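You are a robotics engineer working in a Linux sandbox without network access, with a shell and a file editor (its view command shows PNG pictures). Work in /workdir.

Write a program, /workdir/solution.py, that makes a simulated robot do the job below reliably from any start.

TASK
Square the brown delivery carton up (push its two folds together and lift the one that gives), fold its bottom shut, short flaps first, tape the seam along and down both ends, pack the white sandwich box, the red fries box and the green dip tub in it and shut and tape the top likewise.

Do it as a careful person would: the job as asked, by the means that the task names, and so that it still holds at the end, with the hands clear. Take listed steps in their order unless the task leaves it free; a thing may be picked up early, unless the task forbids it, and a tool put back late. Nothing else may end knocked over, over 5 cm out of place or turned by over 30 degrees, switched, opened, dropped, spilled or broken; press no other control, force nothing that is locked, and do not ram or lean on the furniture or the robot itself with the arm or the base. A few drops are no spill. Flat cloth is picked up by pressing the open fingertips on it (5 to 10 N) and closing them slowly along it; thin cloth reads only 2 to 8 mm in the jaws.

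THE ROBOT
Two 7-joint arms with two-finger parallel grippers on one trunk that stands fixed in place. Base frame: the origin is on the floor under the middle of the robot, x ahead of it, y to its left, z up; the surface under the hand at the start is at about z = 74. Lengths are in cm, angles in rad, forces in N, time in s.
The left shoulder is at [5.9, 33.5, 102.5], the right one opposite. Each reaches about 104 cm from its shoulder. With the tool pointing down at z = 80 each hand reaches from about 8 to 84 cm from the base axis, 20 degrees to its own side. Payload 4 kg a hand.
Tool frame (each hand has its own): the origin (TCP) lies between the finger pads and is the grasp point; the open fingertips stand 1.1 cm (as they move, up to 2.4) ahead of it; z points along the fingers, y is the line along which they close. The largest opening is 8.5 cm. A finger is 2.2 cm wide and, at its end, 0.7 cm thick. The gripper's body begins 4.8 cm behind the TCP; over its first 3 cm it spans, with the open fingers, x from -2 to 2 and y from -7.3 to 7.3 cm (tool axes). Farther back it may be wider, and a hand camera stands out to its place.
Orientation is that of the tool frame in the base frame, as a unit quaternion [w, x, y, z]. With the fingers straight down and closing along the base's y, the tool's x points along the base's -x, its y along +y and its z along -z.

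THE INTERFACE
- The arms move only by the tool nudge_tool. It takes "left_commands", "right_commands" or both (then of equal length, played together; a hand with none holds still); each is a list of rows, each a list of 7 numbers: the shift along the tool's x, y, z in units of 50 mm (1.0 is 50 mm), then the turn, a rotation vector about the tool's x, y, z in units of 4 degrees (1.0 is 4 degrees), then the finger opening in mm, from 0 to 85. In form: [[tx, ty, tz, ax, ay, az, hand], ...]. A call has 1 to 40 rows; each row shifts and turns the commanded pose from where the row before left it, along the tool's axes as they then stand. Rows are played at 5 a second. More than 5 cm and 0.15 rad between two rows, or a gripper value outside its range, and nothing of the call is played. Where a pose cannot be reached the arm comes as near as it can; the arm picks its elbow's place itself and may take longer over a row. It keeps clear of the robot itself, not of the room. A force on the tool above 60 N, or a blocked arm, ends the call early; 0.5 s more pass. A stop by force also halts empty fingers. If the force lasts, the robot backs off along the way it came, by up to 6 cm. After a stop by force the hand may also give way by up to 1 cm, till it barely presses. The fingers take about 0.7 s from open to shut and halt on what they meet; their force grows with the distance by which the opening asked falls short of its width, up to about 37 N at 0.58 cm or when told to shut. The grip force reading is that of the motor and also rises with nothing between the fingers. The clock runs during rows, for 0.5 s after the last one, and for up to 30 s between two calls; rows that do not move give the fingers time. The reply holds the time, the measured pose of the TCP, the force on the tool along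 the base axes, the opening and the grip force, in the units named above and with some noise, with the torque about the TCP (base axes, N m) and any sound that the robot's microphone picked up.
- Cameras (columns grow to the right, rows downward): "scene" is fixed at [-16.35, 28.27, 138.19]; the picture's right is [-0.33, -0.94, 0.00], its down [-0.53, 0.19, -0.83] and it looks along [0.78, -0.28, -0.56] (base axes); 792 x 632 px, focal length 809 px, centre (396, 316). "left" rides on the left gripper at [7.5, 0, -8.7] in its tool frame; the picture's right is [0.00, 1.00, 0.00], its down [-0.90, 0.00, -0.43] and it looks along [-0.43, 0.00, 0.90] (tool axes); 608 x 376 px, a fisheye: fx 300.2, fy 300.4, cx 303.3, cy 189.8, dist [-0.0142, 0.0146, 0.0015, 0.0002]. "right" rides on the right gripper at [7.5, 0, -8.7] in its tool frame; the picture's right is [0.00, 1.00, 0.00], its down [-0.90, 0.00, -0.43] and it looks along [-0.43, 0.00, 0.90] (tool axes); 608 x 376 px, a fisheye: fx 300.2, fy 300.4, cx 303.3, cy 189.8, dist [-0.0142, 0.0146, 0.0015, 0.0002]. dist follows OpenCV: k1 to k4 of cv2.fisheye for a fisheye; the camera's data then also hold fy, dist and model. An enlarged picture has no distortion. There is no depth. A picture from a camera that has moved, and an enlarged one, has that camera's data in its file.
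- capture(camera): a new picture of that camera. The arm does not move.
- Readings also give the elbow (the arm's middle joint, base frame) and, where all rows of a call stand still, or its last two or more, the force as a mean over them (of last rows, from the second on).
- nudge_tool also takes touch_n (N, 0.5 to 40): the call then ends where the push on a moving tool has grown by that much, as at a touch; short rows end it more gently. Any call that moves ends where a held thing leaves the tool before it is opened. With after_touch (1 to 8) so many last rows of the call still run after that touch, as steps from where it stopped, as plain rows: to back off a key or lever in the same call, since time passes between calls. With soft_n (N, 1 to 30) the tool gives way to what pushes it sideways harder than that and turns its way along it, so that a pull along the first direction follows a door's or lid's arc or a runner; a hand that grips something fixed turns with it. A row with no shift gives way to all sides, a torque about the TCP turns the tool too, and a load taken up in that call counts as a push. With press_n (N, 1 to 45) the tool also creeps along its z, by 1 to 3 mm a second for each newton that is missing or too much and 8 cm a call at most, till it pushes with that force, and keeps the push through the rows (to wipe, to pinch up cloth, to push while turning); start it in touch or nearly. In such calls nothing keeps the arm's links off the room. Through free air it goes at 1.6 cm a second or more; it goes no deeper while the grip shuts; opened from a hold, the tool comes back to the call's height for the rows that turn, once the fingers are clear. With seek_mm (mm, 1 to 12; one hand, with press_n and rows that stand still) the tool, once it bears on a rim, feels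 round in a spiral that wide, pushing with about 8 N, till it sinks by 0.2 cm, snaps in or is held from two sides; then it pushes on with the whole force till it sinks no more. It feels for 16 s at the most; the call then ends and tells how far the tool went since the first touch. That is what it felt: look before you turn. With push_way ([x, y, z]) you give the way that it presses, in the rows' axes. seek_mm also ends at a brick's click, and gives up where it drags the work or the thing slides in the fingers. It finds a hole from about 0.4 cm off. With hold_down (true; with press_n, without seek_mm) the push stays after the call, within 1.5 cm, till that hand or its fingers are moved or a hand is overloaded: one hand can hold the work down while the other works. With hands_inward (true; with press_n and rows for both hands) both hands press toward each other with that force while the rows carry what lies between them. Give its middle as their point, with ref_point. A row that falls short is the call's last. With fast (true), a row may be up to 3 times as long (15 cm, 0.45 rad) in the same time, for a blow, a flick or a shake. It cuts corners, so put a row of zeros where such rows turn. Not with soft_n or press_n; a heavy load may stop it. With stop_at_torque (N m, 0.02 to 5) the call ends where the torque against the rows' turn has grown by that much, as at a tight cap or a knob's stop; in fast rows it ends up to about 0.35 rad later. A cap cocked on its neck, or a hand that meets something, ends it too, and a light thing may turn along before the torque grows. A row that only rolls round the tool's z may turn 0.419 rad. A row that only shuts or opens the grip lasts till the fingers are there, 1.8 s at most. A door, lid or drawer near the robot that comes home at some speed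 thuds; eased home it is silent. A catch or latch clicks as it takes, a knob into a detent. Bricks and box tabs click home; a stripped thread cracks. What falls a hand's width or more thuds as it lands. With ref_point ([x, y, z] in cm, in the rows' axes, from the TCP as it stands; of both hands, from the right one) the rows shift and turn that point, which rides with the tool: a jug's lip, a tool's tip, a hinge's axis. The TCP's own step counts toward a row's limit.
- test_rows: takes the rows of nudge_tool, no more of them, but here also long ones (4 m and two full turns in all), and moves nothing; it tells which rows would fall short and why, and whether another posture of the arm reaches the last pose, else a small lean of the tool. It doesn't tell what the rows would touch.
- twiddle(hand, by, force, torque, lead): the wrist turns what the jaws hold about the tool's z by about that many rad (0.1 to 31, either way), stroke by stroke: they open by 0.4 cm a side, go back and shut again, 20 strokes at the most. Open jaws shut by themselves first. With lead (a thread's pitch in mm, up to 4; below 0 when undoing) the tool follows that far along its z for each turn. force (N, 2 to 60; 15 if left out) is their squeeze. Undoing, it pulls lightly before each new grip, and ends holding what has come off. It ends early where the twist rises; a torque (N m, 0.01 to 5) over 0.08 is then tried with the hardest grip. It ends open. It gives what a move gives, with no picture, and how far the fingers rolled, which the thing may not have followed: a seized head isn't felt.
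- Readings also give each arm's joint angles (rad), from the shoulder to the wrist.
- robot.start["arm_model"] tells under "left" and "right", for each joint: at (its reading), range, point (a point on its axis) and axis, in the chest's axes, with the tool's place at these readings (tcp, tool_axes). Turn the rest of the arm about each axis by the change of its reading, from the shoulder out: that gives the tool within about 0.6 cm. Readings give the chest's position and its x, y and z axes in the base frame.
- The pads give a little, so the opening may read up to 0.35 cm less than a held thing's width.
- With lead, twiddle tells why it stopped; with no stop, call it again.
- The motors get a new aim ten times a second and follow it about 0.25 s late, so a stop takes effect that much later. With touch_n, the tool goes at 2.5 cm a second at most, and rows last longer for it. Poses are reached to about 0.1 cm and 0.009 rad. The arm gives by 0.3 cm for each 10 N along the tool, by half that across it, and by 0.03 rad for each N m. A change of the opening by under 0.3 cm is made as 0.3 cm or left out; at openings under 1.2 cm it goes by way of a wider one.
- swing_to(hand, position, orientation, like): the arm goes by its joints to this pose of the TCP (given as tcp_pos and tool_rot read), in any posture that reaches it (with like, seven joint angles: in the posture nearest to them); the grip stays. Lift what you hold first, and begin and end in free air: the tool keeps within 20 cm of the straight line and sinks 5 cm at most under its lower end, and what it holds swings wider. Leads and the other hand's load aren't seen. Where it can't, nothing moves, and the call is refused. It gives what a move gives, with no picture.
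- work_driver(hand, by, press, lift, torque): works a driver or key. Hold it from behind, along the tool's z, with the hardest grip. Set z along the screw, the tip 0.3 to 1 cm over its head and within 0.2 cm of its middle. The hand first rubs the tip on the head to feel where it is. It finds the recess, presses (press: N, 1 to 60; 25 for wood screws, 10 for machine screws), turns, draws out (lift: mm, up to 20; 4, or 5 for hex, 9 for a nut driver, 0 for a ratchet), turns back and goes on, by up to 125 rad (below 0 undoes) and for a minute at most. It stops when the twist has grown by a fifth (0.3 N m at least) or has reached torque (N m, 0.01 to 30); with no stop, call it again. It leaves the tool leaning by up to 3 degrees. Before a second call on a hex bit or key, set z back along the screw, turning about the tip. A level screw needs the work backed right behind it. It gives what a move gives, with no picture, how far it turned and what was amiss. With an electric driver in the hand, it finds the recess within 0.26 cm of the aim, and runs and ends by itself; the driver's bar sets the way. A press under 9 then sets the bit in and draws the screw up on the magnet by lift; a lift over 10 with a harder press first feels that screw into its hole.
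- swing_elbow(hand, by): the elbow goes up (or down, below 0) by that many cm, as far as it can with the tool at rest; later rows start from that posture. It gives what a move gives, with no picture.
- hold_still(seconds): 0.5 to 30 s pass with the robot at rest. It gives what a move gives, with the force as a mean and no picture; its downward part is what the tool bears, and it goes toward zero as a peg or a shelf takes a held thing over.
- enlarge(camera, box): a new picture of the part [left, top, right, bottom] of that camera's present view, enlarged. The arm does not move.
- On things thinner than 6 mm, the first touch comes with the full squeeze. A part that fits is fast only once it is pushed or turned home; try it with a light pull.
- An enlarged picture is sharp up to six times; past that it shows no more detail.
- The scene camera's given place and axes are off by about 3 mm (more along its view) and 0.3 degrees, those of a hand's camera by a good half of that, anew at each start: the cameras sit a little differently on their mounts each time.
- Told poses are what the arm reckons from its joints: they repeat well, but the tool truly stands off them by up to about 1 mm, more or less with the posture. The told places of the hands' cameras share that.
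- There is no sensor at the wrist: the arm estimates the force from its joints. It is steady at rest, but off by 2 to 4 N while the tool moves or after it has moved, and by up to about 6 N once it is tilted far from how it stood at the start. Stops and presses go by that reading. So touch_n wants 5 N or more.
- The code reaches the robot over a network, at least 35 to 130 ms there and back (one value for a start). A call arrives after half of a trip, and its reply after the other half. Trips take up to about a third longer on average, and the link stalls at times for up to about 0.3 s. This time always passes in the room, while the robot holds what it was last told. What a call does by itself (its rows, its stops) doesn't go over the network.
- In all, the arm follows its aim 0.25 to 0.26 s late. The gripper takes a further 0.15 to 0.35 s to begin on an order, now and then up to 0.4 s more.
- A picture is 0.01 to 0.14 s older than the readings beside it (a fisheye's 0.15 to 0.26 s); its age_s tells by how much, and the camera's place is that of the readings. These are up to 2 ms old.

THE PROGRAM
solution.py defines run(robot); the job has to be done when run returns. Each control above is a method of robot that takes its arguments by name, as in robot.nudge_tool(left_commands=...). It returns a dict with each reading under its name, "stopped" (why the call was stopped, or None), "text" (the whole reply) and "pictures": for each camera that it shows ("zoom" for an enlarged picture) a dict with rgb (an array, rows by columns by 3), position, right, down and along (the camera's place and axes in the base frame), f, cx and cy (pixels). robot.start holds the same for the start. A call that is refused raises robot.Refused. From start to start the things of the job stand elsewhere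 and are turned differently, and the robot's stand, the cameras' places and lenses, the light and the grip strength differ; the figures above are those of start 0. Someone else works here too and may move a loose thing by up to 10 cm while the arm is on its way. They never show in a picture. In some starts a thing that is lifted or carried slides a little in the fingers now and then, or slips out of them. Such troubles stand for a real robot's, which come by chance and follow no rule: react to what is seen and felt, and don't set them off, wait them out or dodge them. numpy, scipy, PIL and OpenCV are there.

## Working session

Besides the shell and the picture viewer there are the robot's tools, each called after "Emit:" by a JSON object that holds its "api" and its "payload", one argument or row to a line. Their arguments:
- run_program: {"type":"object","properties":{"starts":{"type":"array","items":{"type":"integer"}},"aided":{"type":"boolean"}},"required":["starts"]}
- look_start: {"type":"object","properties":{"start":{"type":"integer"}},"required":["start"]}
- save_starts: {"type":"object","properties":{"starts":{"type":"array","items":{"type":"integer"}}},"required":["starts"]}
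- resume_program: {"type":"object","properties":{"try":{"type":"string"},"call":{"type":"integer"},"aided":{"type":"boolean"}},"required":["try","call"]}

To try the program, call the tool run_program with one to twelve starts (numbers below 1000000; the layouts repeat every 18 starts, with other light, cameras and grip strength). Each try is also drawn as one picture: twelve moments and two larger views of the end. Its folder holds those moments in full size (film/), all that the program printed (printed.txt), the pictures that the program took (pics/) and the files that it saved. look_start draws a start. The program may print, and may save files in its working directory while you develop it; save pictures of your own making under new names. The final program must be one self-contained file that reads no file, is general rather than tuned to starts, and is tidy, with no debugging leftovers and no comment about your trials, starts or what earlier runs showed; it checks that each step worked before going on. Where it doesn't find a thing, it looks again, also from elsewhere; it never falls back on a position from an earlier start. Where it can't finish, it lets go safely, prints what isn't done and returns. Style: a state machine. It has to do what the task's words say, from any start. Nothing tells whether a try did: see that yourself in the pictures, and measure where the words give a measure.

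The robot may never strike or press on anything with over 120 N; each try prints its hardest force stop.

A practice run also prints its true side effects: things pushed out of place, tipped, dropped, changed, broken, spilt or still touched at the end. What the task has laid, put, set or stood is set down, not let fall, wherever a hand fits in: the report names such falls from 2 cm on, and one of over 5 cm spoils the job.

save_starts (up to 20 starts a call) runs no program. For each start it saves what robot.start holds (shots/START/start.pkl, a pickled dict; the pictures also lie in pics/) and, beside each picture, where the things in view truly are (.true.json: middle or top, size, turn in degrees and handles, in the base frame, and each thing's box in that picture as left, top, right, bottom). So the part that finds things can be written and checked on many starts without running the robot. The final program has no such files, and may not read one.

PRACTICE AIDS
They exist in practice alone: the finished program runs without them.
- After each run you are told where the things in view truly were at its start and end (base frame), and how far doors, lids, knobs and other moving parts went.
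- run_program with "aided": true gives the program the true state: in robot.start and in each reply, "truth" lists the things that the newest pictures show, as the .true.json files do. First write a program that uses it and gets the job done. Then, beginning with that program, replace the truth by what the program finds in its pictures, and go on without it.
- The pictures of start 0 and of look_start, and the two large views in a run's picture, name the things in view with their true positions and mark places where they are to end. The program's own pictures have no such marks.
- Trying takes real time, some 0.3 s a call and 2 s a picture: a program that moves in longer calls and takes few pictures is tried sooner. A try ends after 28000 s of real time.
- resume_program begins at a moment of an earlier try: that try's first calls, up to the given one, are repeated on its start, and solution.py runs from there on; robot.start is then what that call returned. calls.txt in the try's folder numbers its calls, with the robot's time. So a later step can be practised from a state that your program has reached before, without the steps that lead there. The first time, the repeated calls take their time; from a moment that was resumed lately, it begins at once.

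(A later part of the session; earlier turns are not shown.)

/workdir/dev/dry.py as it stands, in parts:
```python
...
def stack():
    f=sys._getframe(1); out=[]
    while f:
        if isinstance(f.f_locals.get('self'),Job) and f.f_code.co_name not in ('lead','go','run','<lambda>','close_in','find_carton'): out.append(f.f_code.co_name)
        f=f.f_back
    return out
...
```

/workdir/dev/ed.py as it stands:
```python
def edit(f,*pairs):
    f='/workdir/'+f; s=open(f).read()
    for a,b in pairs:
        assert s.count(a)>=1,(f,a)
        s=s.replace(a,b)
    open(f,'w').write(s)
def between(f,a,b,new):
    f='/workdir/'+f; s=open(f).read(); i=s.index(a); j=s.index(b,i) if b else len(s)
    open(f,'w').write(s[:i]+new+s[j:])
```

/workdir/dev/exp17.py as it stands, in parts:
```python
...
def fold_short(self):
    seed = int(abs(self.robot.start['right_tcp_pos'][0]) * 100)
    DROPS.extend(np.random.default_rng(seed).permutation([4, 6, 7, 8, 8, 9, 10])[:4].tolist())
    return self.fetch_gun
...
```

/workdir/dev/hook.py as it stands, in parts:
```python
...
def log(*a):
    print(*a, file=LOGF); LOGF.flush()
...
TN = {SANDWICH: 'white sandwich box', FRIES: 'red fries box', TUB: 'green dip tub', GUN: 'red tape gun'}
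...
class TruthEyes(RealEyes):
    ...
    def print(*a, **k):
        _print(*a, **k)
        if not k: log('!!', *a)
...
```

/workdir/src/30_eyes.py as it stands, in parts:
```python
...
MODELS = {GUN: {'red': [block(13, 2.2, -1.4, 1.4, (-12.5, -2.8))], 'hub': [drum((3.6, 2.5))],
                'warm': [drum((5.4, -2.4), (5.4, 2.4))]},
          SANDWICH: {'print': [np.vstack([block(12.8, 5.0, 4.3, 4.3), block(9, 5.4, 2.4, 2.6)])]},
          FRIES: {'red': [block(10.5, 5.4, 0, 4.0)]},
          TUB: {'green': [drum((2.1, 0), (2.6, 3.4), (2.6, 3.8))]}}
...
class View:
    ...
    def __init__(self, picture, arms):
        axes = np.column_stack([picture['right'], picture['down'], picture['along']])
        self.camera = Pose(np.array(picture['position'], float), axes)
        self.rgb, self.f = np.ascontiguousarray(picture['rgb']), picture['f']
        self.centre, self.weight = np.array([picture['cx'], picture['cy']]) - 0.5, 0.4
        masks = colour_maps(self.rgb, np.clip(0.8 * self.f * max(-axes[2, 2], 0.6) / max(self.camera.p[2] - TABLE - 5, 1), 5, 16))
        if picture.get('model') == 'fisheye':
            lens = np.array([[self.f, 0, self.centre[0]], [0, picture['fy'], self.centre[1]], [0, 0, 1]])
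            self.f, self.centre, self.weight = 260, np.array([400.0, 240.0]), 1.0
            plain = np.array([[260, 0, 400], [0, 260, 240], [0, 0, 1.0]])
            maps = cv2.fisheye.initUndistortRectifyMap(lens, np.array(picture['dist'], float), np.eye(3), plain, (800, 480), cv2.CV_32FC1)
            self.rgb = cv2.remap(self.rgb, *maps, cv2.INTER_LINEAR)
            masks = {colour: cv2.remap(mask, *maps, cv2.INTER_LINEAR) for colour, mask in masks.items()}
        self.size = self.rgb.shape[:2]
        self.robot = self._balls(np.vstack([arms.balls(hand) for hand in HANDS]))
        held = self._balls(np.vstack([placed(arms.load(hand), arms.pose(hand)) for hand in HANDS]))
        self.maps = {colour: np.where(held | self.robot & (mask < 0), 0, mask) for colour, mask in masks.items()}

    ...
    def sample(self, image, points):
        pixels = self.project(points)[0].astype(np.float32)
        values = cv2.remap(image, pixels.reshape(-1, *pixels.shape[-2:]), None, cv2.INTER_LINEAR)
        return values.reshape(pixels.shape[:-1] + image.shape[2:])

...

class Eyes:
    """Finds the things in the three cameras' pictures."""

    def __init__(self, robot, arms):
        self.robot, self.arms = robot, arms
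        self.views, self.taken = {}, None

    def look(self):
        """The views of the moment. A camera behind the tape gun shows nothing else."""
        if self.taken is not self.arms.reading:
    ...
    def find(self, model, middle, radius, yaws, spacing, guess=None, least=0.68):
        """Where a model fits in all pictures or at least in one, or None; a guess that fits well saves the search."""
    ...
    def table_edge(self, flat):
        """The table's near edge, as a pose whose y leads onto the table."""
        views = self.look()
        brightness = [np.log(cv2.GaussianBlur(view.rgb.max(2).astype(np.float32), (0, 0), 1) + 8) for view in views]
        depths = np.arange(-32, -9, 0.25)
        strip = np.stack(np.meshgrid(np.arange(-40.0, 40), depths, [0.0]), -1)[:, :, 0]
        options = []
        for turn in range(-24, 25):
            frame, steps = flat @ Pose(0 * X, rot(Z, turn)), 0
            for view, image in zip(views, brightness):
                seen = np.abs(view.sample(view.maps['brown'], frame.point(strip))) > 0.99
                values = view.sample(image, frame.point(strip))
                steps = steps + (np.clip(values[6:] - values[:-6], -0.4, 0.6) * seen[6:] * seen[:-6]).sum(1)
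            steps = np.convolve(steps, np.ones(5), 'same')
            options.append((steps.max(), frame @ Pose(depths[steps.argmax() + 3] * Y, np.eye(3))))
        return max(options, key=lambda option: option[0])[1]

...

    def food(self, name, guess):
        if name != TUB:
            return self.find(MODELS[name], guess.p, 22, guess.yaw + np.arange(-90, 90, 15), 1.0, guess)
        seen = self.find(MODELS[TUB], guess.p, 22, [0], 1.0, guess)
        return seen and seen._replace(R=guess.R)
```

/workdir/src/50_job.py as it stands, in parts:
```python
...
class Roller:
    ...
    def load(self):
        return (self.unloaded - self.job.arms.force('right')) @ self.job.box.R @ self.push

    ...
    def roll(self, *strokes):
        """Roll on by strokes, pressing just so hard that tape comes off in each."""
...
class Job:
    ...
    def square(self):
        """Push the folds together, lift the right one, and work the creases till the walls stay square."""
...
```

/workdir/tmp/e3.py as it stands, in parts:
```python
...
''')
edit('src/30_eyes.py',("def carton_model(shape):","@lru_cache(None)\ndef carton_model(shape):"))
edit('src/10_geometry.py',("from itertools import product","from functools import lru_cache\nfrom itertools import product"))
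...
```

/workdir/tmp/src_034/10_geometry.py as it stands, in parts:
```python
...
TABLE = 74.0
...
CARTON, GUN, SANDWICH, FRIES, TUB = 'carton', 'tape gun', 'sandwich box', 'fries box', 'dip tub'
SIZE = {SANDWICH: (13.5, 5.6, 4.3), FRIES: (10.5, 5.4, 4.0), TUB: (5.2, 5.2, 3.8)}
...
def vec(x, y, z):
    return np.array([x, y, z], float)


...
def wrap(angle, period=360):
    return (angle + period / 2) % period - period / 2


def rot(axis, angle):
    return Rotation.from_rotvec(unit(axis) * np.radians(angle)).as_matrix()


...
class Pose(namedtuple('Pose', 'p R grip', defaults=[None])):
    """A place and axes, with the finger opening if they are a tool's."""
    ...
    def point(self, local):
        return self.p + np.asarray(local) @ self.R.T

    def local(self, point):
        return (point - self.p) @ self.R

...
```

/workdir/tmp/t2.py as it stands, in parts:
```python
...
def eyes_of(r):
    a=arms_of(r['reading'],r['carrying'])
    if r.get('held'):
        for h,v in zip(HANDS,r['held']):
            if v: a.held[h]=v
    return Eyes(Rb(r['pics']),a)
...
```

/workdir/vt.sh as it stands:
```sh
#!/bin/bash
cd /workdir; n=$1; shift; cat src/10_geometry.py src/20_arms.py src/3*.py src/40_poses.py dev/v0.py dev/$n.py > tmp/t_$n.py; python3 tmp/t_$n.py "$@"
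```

View /workdir/tmp/m.png

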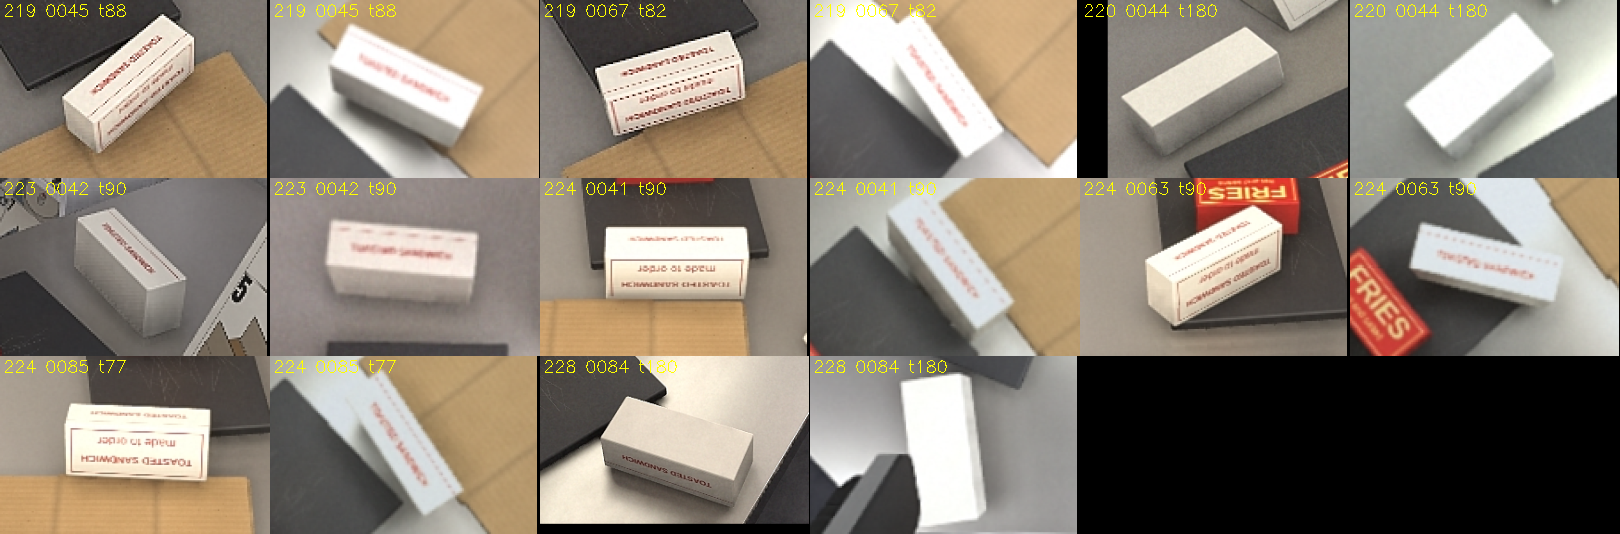

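```bash
cd /workdir && cat > tmp/e.py <<'EOF'
import sys; sys.path.insert(0,'dev')
from ed import *
edit('src/30_eyes.py',
("""    def food(self, name, guess):
        if name != TUB:
            return self.find(MODELS[name], guess.p, 22, guess.yaw + np.arange(-90, 90, 15), 1.0, guess)
        seen = self.find(MODELS[TUB], guess.p, 22, [0], 1.0, guess)
        return seen and seen._replace(R=guess.R)
""","""    def food(self, name, guess):
        if name == TUB:
            seen = self.find(MODELS[TUB], guess.p, 22, [0], 1.0, guess)
            return seen and seen._replace(R=guess.R)
        seen = self.find(MODELS[name], guess.p, 22, guess.yaw + np.arange(-90, 90, 15), 1.0, guess)
        return self.tumbled_sandwich(guess) if name == SANDWICH and not seen else seen

    def tumbled_sandwich(self, guess):
        \"\"\"The sandwich box with any long side up, by the four edges of that side.\"\"\"
        views, (length, *sides), span = self.look(), SIZE[SANDWICH], np.arange(-120, 120) / 4
        grid = np.stack(np.meshgrid(span, span, [0.0]), -1)[:, :, 0]
        best, seen = 0.45, None
        for (width, height), turn in product((sides, sides[::-1]), range(-90, 90, 3)):
            frame = Pose(guess.p, rot(Z, guess.yaw + turn))
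            scores = pale_oblongs(views, frame.point(grid + height * Z), round(4 * length), round(4 * width))
            if scores.max() > best:
                best, seen = scores.max(), frame._replace(p=frame.point(grid.reshape(-1, 3)[scores.argmax()]))
        self.best = best
        return seen
"""),
("""class Eyes:
""","""def pale_oblongs(views, grid, length, width):
    \"\"\"For each point of a grid: how plain the faintest edge of a pale oblong round it is, with sizes in steps.\"\"\"
    shades, colours = (np.array([view.sample(image(view), grid) for view in views]) for image in (lambda v: v.shade, lambda v: v.maps['bare']))
    shown = (np.abs(colours) > 0.99).astype(np.float32)

    def mean(values, size):
        return cv2.blur((values * shown).sum(0), size) / np.maximum(cv2.blur(shown.sum(0), size), 1)

    edges = []
    for axis, strip, half in ((0, (length - 8, 1), width // 2), (1, (1, width - 6), length // 2)):
        steps = [cv2.blur(np.roll(shade, 1, axis) - np.roll(shade, -1, axis), tuple(np.minimum(strip, 10))) for shade in shades]
        plainness = mean(np.minimum(np.abs(steps) / 0.12, 1), strip)
        edges += [np.roll(plainness, side * half, axis) for side in (-1, 1)]
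    pale = mean(((colours > 0) & (shades > -0.5)).astype(np.float32), (length - 4, width - 4))
    return (np.min(edges, 0) + np.mean(edges, 0)) / 2 * (pale > 0.8)


class Eyes:
"""),
("""        self.size = self.rgb.shape[:2]
""","""        self.size = self.rgb.shape[:2]
        self.shade = np.log(cv2.GaussianBlur(self.rgb.max(2).astype(np.float32), (0, 0), 1) + 8)
        self.shade -= np.percentile(self.shade, 75)
"""),
("""        brightness = [np.log(cv2.GaussianBlur(view.rgb.max(2).astype(np.float32), (0, 0), 1) + 8) for view in views]
""",""),
("""            for view, image in zip(views, brightness):
""","""            for view in views:
"""),
("values = view.sample(image, frame.point(strip))","values = view.sample(view.shade, frame.point(strip))"))
EOF
python3 tmp/e.py
cat > dev/v33.py <<'EOF'
for f in sorted(glob.glob(sys.argv[1]))[::int(sys.argv[2])]:
    r=load(f); t=r['truth'][TN[SANDWICH]]
    if sys.argv[3]=='fallen' and (r['name']!=SANDWICH or t['tilt']<45): continue
    e=eyes_of(r); c=np.array(t['centre']); g=r['guess']; t0=time.time()
    if sys.argv[3]=='fallen': g=g._replace(p=vec(*g.p[:2],TABLE))
    s=e.tumbled_sandwich(g)
    print(f[9:17],f[23:27],r['name'][:3],f"t{t['tilt']} z{t['foot_top_z'][0]} d{np.linalg.norm((c-g.p)[:2]):.0f}", s and f"{e.best:.2f} err{Pose(c,rot(Z,t['yaw'])).local(s.p)[:2].round(1)} {wrap(s.yaw-t['yaw'],180):.0f}",f'{time.time()-t0:.0f}s',flush=True)
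EOF
cp dev/v33.py dev/v34.py; ./vt.sh v33 'runs/036_*/look_*_food.pkl' 1 fallen > tmp/a.txt & ./vt.sh v34 'runs/035_*/look_*_food.pkl' 3 all > tmp/b.txt; wait; cat tmp/a.txt; echo; cat tmp/b.txt
```

```text
start219 0045 san t88 z74.6 d10 0.78 err[-22.6  10.6] 24 3s
start219 0049 san t88 z74.6 d10 0.74 err[-0.4  0.2] 0 3s
start219 0053 san t88 z74.6 d10 0.79 err[-22.6  10.6] 24 3s
start219 0067 san t82 z74.0 d4 0.79 err[-0.3 -0.2] 0 3s
start219 0071 san t82 z74.0 d4 0.74 err[-34.4  18.2] 18 3s
start219 0075 san t82 z74.0 d4 0.71 err[-38.6   5.2] 39 3s
start220 0044 san t180 z74.0 d14 0.71 err[-0.3  0.4] 1 3s
start220 0048 san t180 z74.0 d14 0.66 err[-0.3  0.4] 1 3s
start223 0042 san t90 z74.0 d13 0.72 err[-29.1   2.8] -75 2s
start223 0046 san t90 z74.0 d13 0.76 err[-24.7  -8.4] -42 2s
start224 0041 san t90 z74.0 d8 0.89 err[ 0.1 -0.2] -1 3s
start224 0045 san t90 z74.0 d8 0.76 err[-0.1 -0.2] -1 4s
start224 0049 san t90 z74.0 d8 0.81 err[-0.2 -0.1] 2 3s
start224 0063 san t90 z75.2 d3 0.58 err[-40.5  -7.1] -29 2s
start224 0067 san t90 z75.2 d3 0.59 err[-3.5 28.7] 70 2s
start224 0071 san t90 z75.2 d3 0.57 err[-17.5  33. ] 58 2s
start224 0085 san t77 z74.0 d4 0.61 err[-0.2 -0.4] 0 3s
start224 0089 san t77 z74.0 d4 0.61 err[-25.   17.6] 72 3s
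start224 0093 san t77 z74.0 d4 0.66 err[  0.4 -38.7] -54 3s
start228 0084 san t180 z74.0 d20 0.82 err[30.1 13. ] 1 3s
start228 0088 san t180 z74.0 d20 0.82 err[ 43.2 -36.8] -74 2s
start228 0092 san t180 z74.0 d20 0.72 err[ 34.9 -31. ] -38 2s

start201 0257 san t0 z75.2 d0 0.82 err[-0.2 -0.2] -0 4s
start201 0300 fri t0 z74.7 d7 0.80 err[-1.4  2.5] 1 3s
start202 0229 san t0 z75.2 d0 0.73 err[-0.1 -0.3] -2 3s
start202 0260 fri t0 z74.7 d28 0.84 err[-0.3 -0.7] 1 3s
start202 0289 dip t0 z74.7 d27 0.96 err[0.1 1. ] 3 3s
start203 0231 san t0 z74.7 d0 1.00 err[0.3 0. ] -1 3s
start203 0261 dip t0 z74.7 d41 0.58 err[ 50.6 -57.8] 6 3s
start204 0236 san t0 z74.0 d0 0.76 err[ 29.9 -15. ] -84 3s
start204 0275 fri t0 z74.7 d7 0.88 err[ 0.1 -0.8] -2 3s
start208 0214 san t0 z75.2 d0 0.93 err[-21.8  32.5] 77 3s
start208 0253 fri t0 z74.7 d7 0.83 err[-0.4 -0.8] -1 4s
start211 0221 san t0 z75.2 d0 0.73 err[ 0.9 -0.1] -1 4s
start211 0265 fri t0 z74.7 d31 0.77 err[31.4 28.7] 48 3s
start211 0308 dip t0 z74.7 d14 0.90 err[ 0.8 -0.9] -4 2s
start213 0253 san t0 z74.7 d0 0.75 err[0.6 0.2] -0 2s
start213 0290 fri t0 z74.7 d7 0.79 err[-1.5  0.4] -1 2s
start214 0249 san t0 z75.2 d0 0.76 err[-0.1 -0.5] -0 3s
start214 0288 fri t0 z74.7 d7 0.86 err[-0.3 -0.4] -1 3s
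start215 0239 san t0 z75.2 d3 1.00 err[0.2 0.1] 1 3s
start215 0263 san t0 z75.2 d0 0.95 err[ 0.2 -0.1] 3 2s
start216 0227 san t0 z75.2 d0 0.78 err[-36.6   0.9] 49 3s
start216 0266 fri t0 z74.7 d7 0.69 err[-25.5 -17. ] -85 3s
```

```bash
cd /workdir && cat > tmp/e.py <<'EOF'
import sys; sys.path.insert(0,'dev')
from ed import *
between('src/30_eyes.py','def pale_oblongs(','class Eyes:','''def pale_oblongs(views, grid, length, width):
    """For each point of a grid: how plain the edges of a pale, even oblong round it are. Sizes are in steps."""
    shades = np.array([view.sample(view.shade, grid) for view in views])
    bare = np.array([view.sample(view.maps['bare'], grid) for view in views])
    shown = (np.abs(bare) > 0.99).astype(np.float32)

    def mean(values, size):
        return cv2.blur((values * shown).sum(0), size) / np.maximum(cv2.blur(shown.sum(0), size), 1.5)

    edges, flaws, inside = [], (bare < 0) | (shades < -0.5), (length - 6, width - 6)
    for axis, strip, half in ((1, (length - 8, 1), width // 2), (2, (1, width - 6), length // 2)):
        steps = np.gradient(shades, axis=axis) / 0.06
        plainness = mean(np.minimum(np.abs([cv2.blur(step, tuple(np.minimum(strip, 16))) for step in steps]), 1), strip)
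        edges += [np.roll(plainness, side * half, axis - 1) for side in (-1, 1)]
        flaws |= np.abs(steps) > 0.7
    return (np.min(edges, 0) + np.mean(edges, 0)) / 2 - mean(flaws.astype(np.float32), inside)


''')
edit('src/30_eyes.py',("round(4 * length), round(4 * width))\n","round(4 * length), round(4 * width)) * near\n"),
("        best, seen = 0.45, None\n","        best, seen, near = 0.4, None, np.linalg.norm(grid, axis=2) < 23\n"))
EOF
python3 tmp/e.py; ./vt.sh v33 'runs/036_*/look_*_food.pkl' 1 fallen > tmp/a.txt & ./vt.sh v34 'runs/035_*/look_*_food.pkl' 3 all > tmp/b.txt; wait; cat tmp/a.txt; echo; cat tmp/b.txt
```

```text
start219 0045 san t88 z74.6 d10 0.63 err[-0.4  0.2] 0 3s
start219 0049 san t88 z74.6 d10 0.62 err[-0.4  0.2] 0 3s
start219 0053 san t88 z74.6 d10 0.42 err[ 0.1 -0. ] 3 3s
start219 0067 san t82 z74.0 d4 0.67 err[-0.3 -0.2] 0 3s
start219 0071 san t82 z74.0 d4 0.58 err[-0.1 -0.2] 0 2s
start219 0075 san t82 z74.0 d4 None 2s
start220 0044 san t180 z74.0 d14 0.69 err[-0.3  0.4] 1 2s
start220 0048 san t180 z74.0 d14 0.62 err[-0.3  0.4] 1 3s
start223 0042 san t90 z74.0 d13 None 3s
start223 0046 san t90 z74.0 d13 None 2s
start224 0041 san t90 z74.0 d8 0.88 err[ 0.1 -0.2] -1 3s
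start224 0045 san t90 z74.0 d8 0.76 err[ 0.  -0.1] 2 3s
start224 0049 san t90 z74.0 d8 0.60 err[-0.2 -0.1] 2 3s
start224 0063 san t90 z75.2 d3 0.50 err[0.3 0.3] -2 3s
start224 0067 san t90 z75.2 d3 0.45 err[1.  0.2] -2 2s
start224 0071 san t90 z75.2 d3 0.41 err[0.8 0.3] -2 2s
start224 0085 san t77 z74.0 d4 0.51 err[-0.2 -0.4] 0 2s
start224 0089 san t77 z74.0 d4 0.50 err[-0.2 -0.4] 0 2s
start224 0093 san t77 z74.0 d4 0.43 err[-0.1 -0.2] -9 2s
start228 0084 san t180 z74.0 d20 0.56 err[-0.3 -0.2] 4 3s
start228 0088 san t180 z74.0 d20 0.62 err[-0.3 -0.2] 4 3s
start228 0092 san t180 z74.0 d20 0.49 err[-0.2 -0. ] 1 3s

start201 0257 san t0 z75.2 d0 0.42 err[-0.2 -0.2] -0 3s
start201 0300 fri t0 z74.7 d7 None 2s
start202 0229 san t0 z75.2 d0 0.50 err[-0.1 -0. ] -2 3s
start202 0260 fri t0 z74.7 d28 None 3s
start202 0289 dip t0 z74.7 d27 None 2s
start203 0231 san t0 z74.7 d0 0.55 err[0.3 0. ] -1 2s
start203 0261 dip t0 z74.7 d41 None 2s
start204 0236 san t0 z74.0 d0 None 2s
start204 0275 fri t0 z74.7 d7 0.46 err[ 0.1 -0.8] -2 2s
start208 0214 san t0 z75.2 d0 0.44 err[0.7 9.5] 47 2s
start208 0253 fri t0 z74.7 d7 0.45 err[-0.5  0.2] 2 3s
start211 0221 san t0 z75.2 d0 0.43 err[0.9 0.1] -4 3s
start211 0265 fri t0 z74.7 d31 0.41 err[-19.3  39. ] 42 3s
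start211 0308 dip t0 z74.7 d14 None 3s
start213 0253 san t0 z74.7 d0 None 3s
start213 0290 fri t0 z74.7 d7 None 2s
start214 0249 san t0 z75.2 d0 None 3s
start214 0288 fri t0 z74.7 d7 0.47 err[-0.7  0.1] 2 3s
start215 0239 san t0 z75.2 d3 0.82 err[ 0.3 -0.1] -2 3s
start215 0263 san t0 z75.2 d0 0.81 err[0.2 0.1] -0 3s
start216 0227 san t0 z75.2 d0 None 4s
start216 0266 fri t0 z74.7 d7 None 4s
```

```bash
cd /workdir && cat > dev/v35.py <<'EOF'
files=[]
for f in sorted(glob.glob('runs/036_*/look_*_food.pkl')):
    r=load(f); t=r['truth'][TN[SANDWICH]]
    if r['name']==SANDWICH and t['tilt']>45: files.append(f)
files+=[f for f in sorted(glob.glob('runs/035_*/look_*_food.pkl'))[::3] if load(f)['name']==SANDWICH]
def parts(views, grid, length, width):
    shades = np.array([view.sample(view.shade, grid) for view in views])
    bare = np.array([view.sample(view.maps['bare'], grid) for view in views])
    shown = (np.abs(bare) > 0.99).astype(np.float32)
    def mean(values, size):
        return cv2.blur((values * shown).sum(0), size) / np.maximum(cv2.blur(shown.sum(0), size), 1.5)
    edges, inside = [], (length - 6, width - 6); G=[]
    for axis, strip, half in ((1, (length - 8, 1), width // 2), (2, (1, width - 6), length // 2)):
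        steps = np.gradient(shades, axis=axis) / 0.06; G.append(steps)
        plainness = mean(np.minimum(np.abs([cv2.blur(step, tuple(np.minimum(strip, 16))) for step in steps]), 1), strip)
        edges += [np.roll(plainness, side * half, axis - 1) for side in (-1, 1)]
    g=np.hypot(*G); base=(np.min(edges, 0) + np.mean(edges, 0)) / 2; f=lambda m: mean(m.astype(np.float32),inside)
    col=bare<0
    closed=np.array([cv2.morphologyEx(s,cv2.MORPH_CLOSE,square(5)) for s in shades]); gc=np.hypot(*np.gradient(closed,axis=(1,2)))/.06
    return [base-f(col|(shades<-.9)|(g>.7)), base-f(col|(shades<-.9)|(g>1.5)), base-f(col|(shades<-.9)|(gc>.7)), base-2*f(col|(shades<-.9)|(gc>.7)), base-2*f((closed<-.9)|(gc>.7))-f(col)]
span=np.arange(-120,120)/4; grid = np.stack(np.meshgrid(span, span, [0.0]), -1)[:, :, 0]; near=np.linalg.norm(grid,axis=2)<23
for f in files[int(sys.argv[1])::2]:
    r=load(f); t=r['truth'][TN[SANDWICH]]; e=eyes_of(r); c=np.array(t['centre']); g=r['guess']; v=e.look(); T=np.zeros(5); F=np.zeros(5)
    for (w,h),turn in product(((5.6,4.3),(4.3,5.6)),range(-90,90,3)):
        fr=Pose(vec(*g.p[:2],75.2 if t['foot_top_z'][0]>75 else 74),rot(Z,g.yaw+turn)); P=fr.point(grid+h*Z); S=np.array(parts(v,P,54,round(4*w)))*near
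        d=np.linalg.norm((P-c)[...,:2],axis=2); ok=(d<1)&(abs(wrap(fr.yaw-t['yaw'],180))<6)
        if ok.any(): T=np.maximum(T,S[:,ok].max(1))
        F=np.maximum(F,S[:,d>3].max(1))
    print(f[14:17],f[23:27],f"t{t['tilt']:3}",' '.join(f'{100*a:3.0f}/{100*b:<3.0f}' for a,b in zip(T,F)),flush=True)
EOF
cp dev/v35.py dev/v36.py; ./vt.sh v35 0 > tmp/a.txt & ./vt.sh v36 1 > tmp/b.txt; wait; cat tmp/a.txt tmp/b.txt | sort
```

```text
201 0257 t  0  41/34   66/41   67/37   53/24   53/28 
202 0229 t  0  48/34   68/48   68/47   63/29   64/29 
203 0231 t  0  46/25   81/32   72/26   65/20   65/21 
204 0236 t  0  17/36   42/39   43/38   14/29   26/30 
208 0214 t  0  39/43   67/50   67/46   63/32   63/33 
211 0221 t  0  41/36   69/45   70/43   64/32   65/32 
213 0253 t  0  30/29   59/35   60/30   45/17   57/18 
214 0249 t  0  26/38   55/43   56/41   35/18   49/19 
215 0239 t  0  80/30  100/39  100/33  100/30  100/30 
215 0263 t  0  79/31   94/41   93/37   88/29   88/29 
216 0227 t  0  37/46   59/54   59/47   42/32   43/32 
219 0045 t 88  62/24   71/25   68/24   66/21   66/22 
219 0049 t 88  62/24   74/25   71/25   69/23   69/23 
219 0053 t 88  41/36   56/44   55/41   37/36   38/36 
219 0067 t 82  66/31   78/35   79/32   79/27   79/28 
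219 0071 t 82  57/29   69/40   70/35   70/28   70/28 
219 0075 t 82  38/30   51/32   51/31   37/29   40/29 
220 0044 t180  69/40   70/44   69/41   66/34   66/34 
220 0048 t180  62/47   63/52   62/51   59/36   59/36 
223 0042 t 90  38/36   62/45   56/48   46/41   46/41 
223 0046 t 90  37/32   62/43   58/42   47/28   47/28 
224 0041 t 90  88/28   88/32   88/29   88/23   88/23 
224 0045 t 90  76/26   77/35   77/32   77/23   77/23 
224 0049 t 90  60/32   71/34   70/32   60/31   66/31 
224 0063 t 90  76/30   77/36   77/30   77/23   77/23 
224 0067 t 90  62/26   63/31   63/28   63/20   63/21 
224 0071 t 90  62/30   71/38   71/33   70/26   71/28 
224 0085 t 77  50/24   58/29   58/24   55/20   58/22 
224 0089 t 77  49/26   57/29   57/26   54/21   57/21 
224 0093 t 77  38/32   58/32   58/32   54/31   57/31 
228 0084 t180  56/31   57/36   56/36   56/31   56/31 
228 0088 t180  62/29   63/38   62/34   62/26   62/27 
228 0092 t180  49/40   50/42   50/41   31/36   31/37 
```

```bash
cd /workdir && cat > tmp/e.py <<'EOF'
import sys; sys.path.insert(0,'dev')
from ed import *
between('src/30_eyes.py','    edges, flaws, inside =','class Eyes:','''    edges, slopes = [], np.gradient(shades, axis=(1, 2))
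    for axis, strip, half in ((0, (length - 8, 1), width // 2), (1, (1, width - 6), length // 2)):
        steps = np.abs([cv2.blur(slope, tuple(np.minimum(strip, 16))) for slope in slopes[axis]])
        edges += [np.roll(mean(np.minimum(steps / 0.06, 1), strip), side * half, axis) for side in (-1, 1)]
    flaws = (bare < 0) | (shades < -0.9) | (np.hypot(*slopes) > 0.09)
    return (np.min(edges, 0) + np.mean(edges, 0)) / 2 - mean(flaws, (length - 6, width - 6))


''')
edit('src/30_eyes.py',("best, seen, near = 0.4, None","best, seen, near = 0.5, None"))
EOF
python3 tmp/e.py; ./vt.sh v33 'runs/036_*/look_*_food.pkl' 2 fallen; sed -i '/self.best = best/d' src/30_eyes.py; ./dry.sh 3 7; ./build.sh log dev/exp17.py stop=inspect; sed -i 's/permutation(\[4, 6, 7, 8, 8, 9, 10\])/permutation([1, 2, 3, 4, 6, 7, 8, 9, 10])/' dev/exp17.py; ./build.sh log dev/exp17.py stop=inspect; cp -r src tmp/src_037
```

```text
start219 0049 san t88 z74.6 d10 0.74 err[-0.4  0.2] 0 4s
start219 0067 san t82 z74.0 d4 0.78 err[-0.3 -0.2] 0 4s
start219 0075 san t82 z74.0 d4 0.51 err[-0.3 -0.4] -3 4s
start220 0048 san t180 z74.0 d14 0.63 err[-0.3  0.4] 1 4s
start223 0042 san t90 z74.0 d13 0.62 err[-0.1 -0.9] 0 4s
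start224 0045 san t90 z74.0 d8 0.77 err[ 0.  -0.1] 2 4s
start224 0063 san t90 z75.2 d3 0.52 err[0.4 0.2] -5 4s
start224 0071 san t90 z75.2 d3 0.51 err[0.9 0.1] -5 4s
start224 0089 san t77 z74.0 d4 0.57 err[-0.2 -0.4] 0 4s
start228 0084 san t180 z74.0 d20 0.57 err[-0.3 -0.3] 7 4s
start228 0092 san t180 z74.0 d20 0.50 err[-0.2 -0. ] 1 4s
== 3  draw 18.0 8 up [37.  6. 12.] 2.0 up [36. -0. 12.] 1.8The carton is packed and taped.
  766s swings 35 113s cpu 22 make_room l risk 1.4; square l risk 4.5; fold_long l lim 0.1; set_down<return_gun r risk 54.8
== 7  up [ 43. -21.  12.] 1.3 up [ 39. -19.  12.] 0.9The carton is packed and taped.
  827s swings 42 151s cpu 23 square l strain 0.2; square l sing 0.1; watch<check_square l swingrisk 1.7; fetch_gun r strain 0.1; tape r sing 0.2; return_gun r sing 0.1; set_down<return_gun r risk 54.8
2167 lines
2167 lines
```

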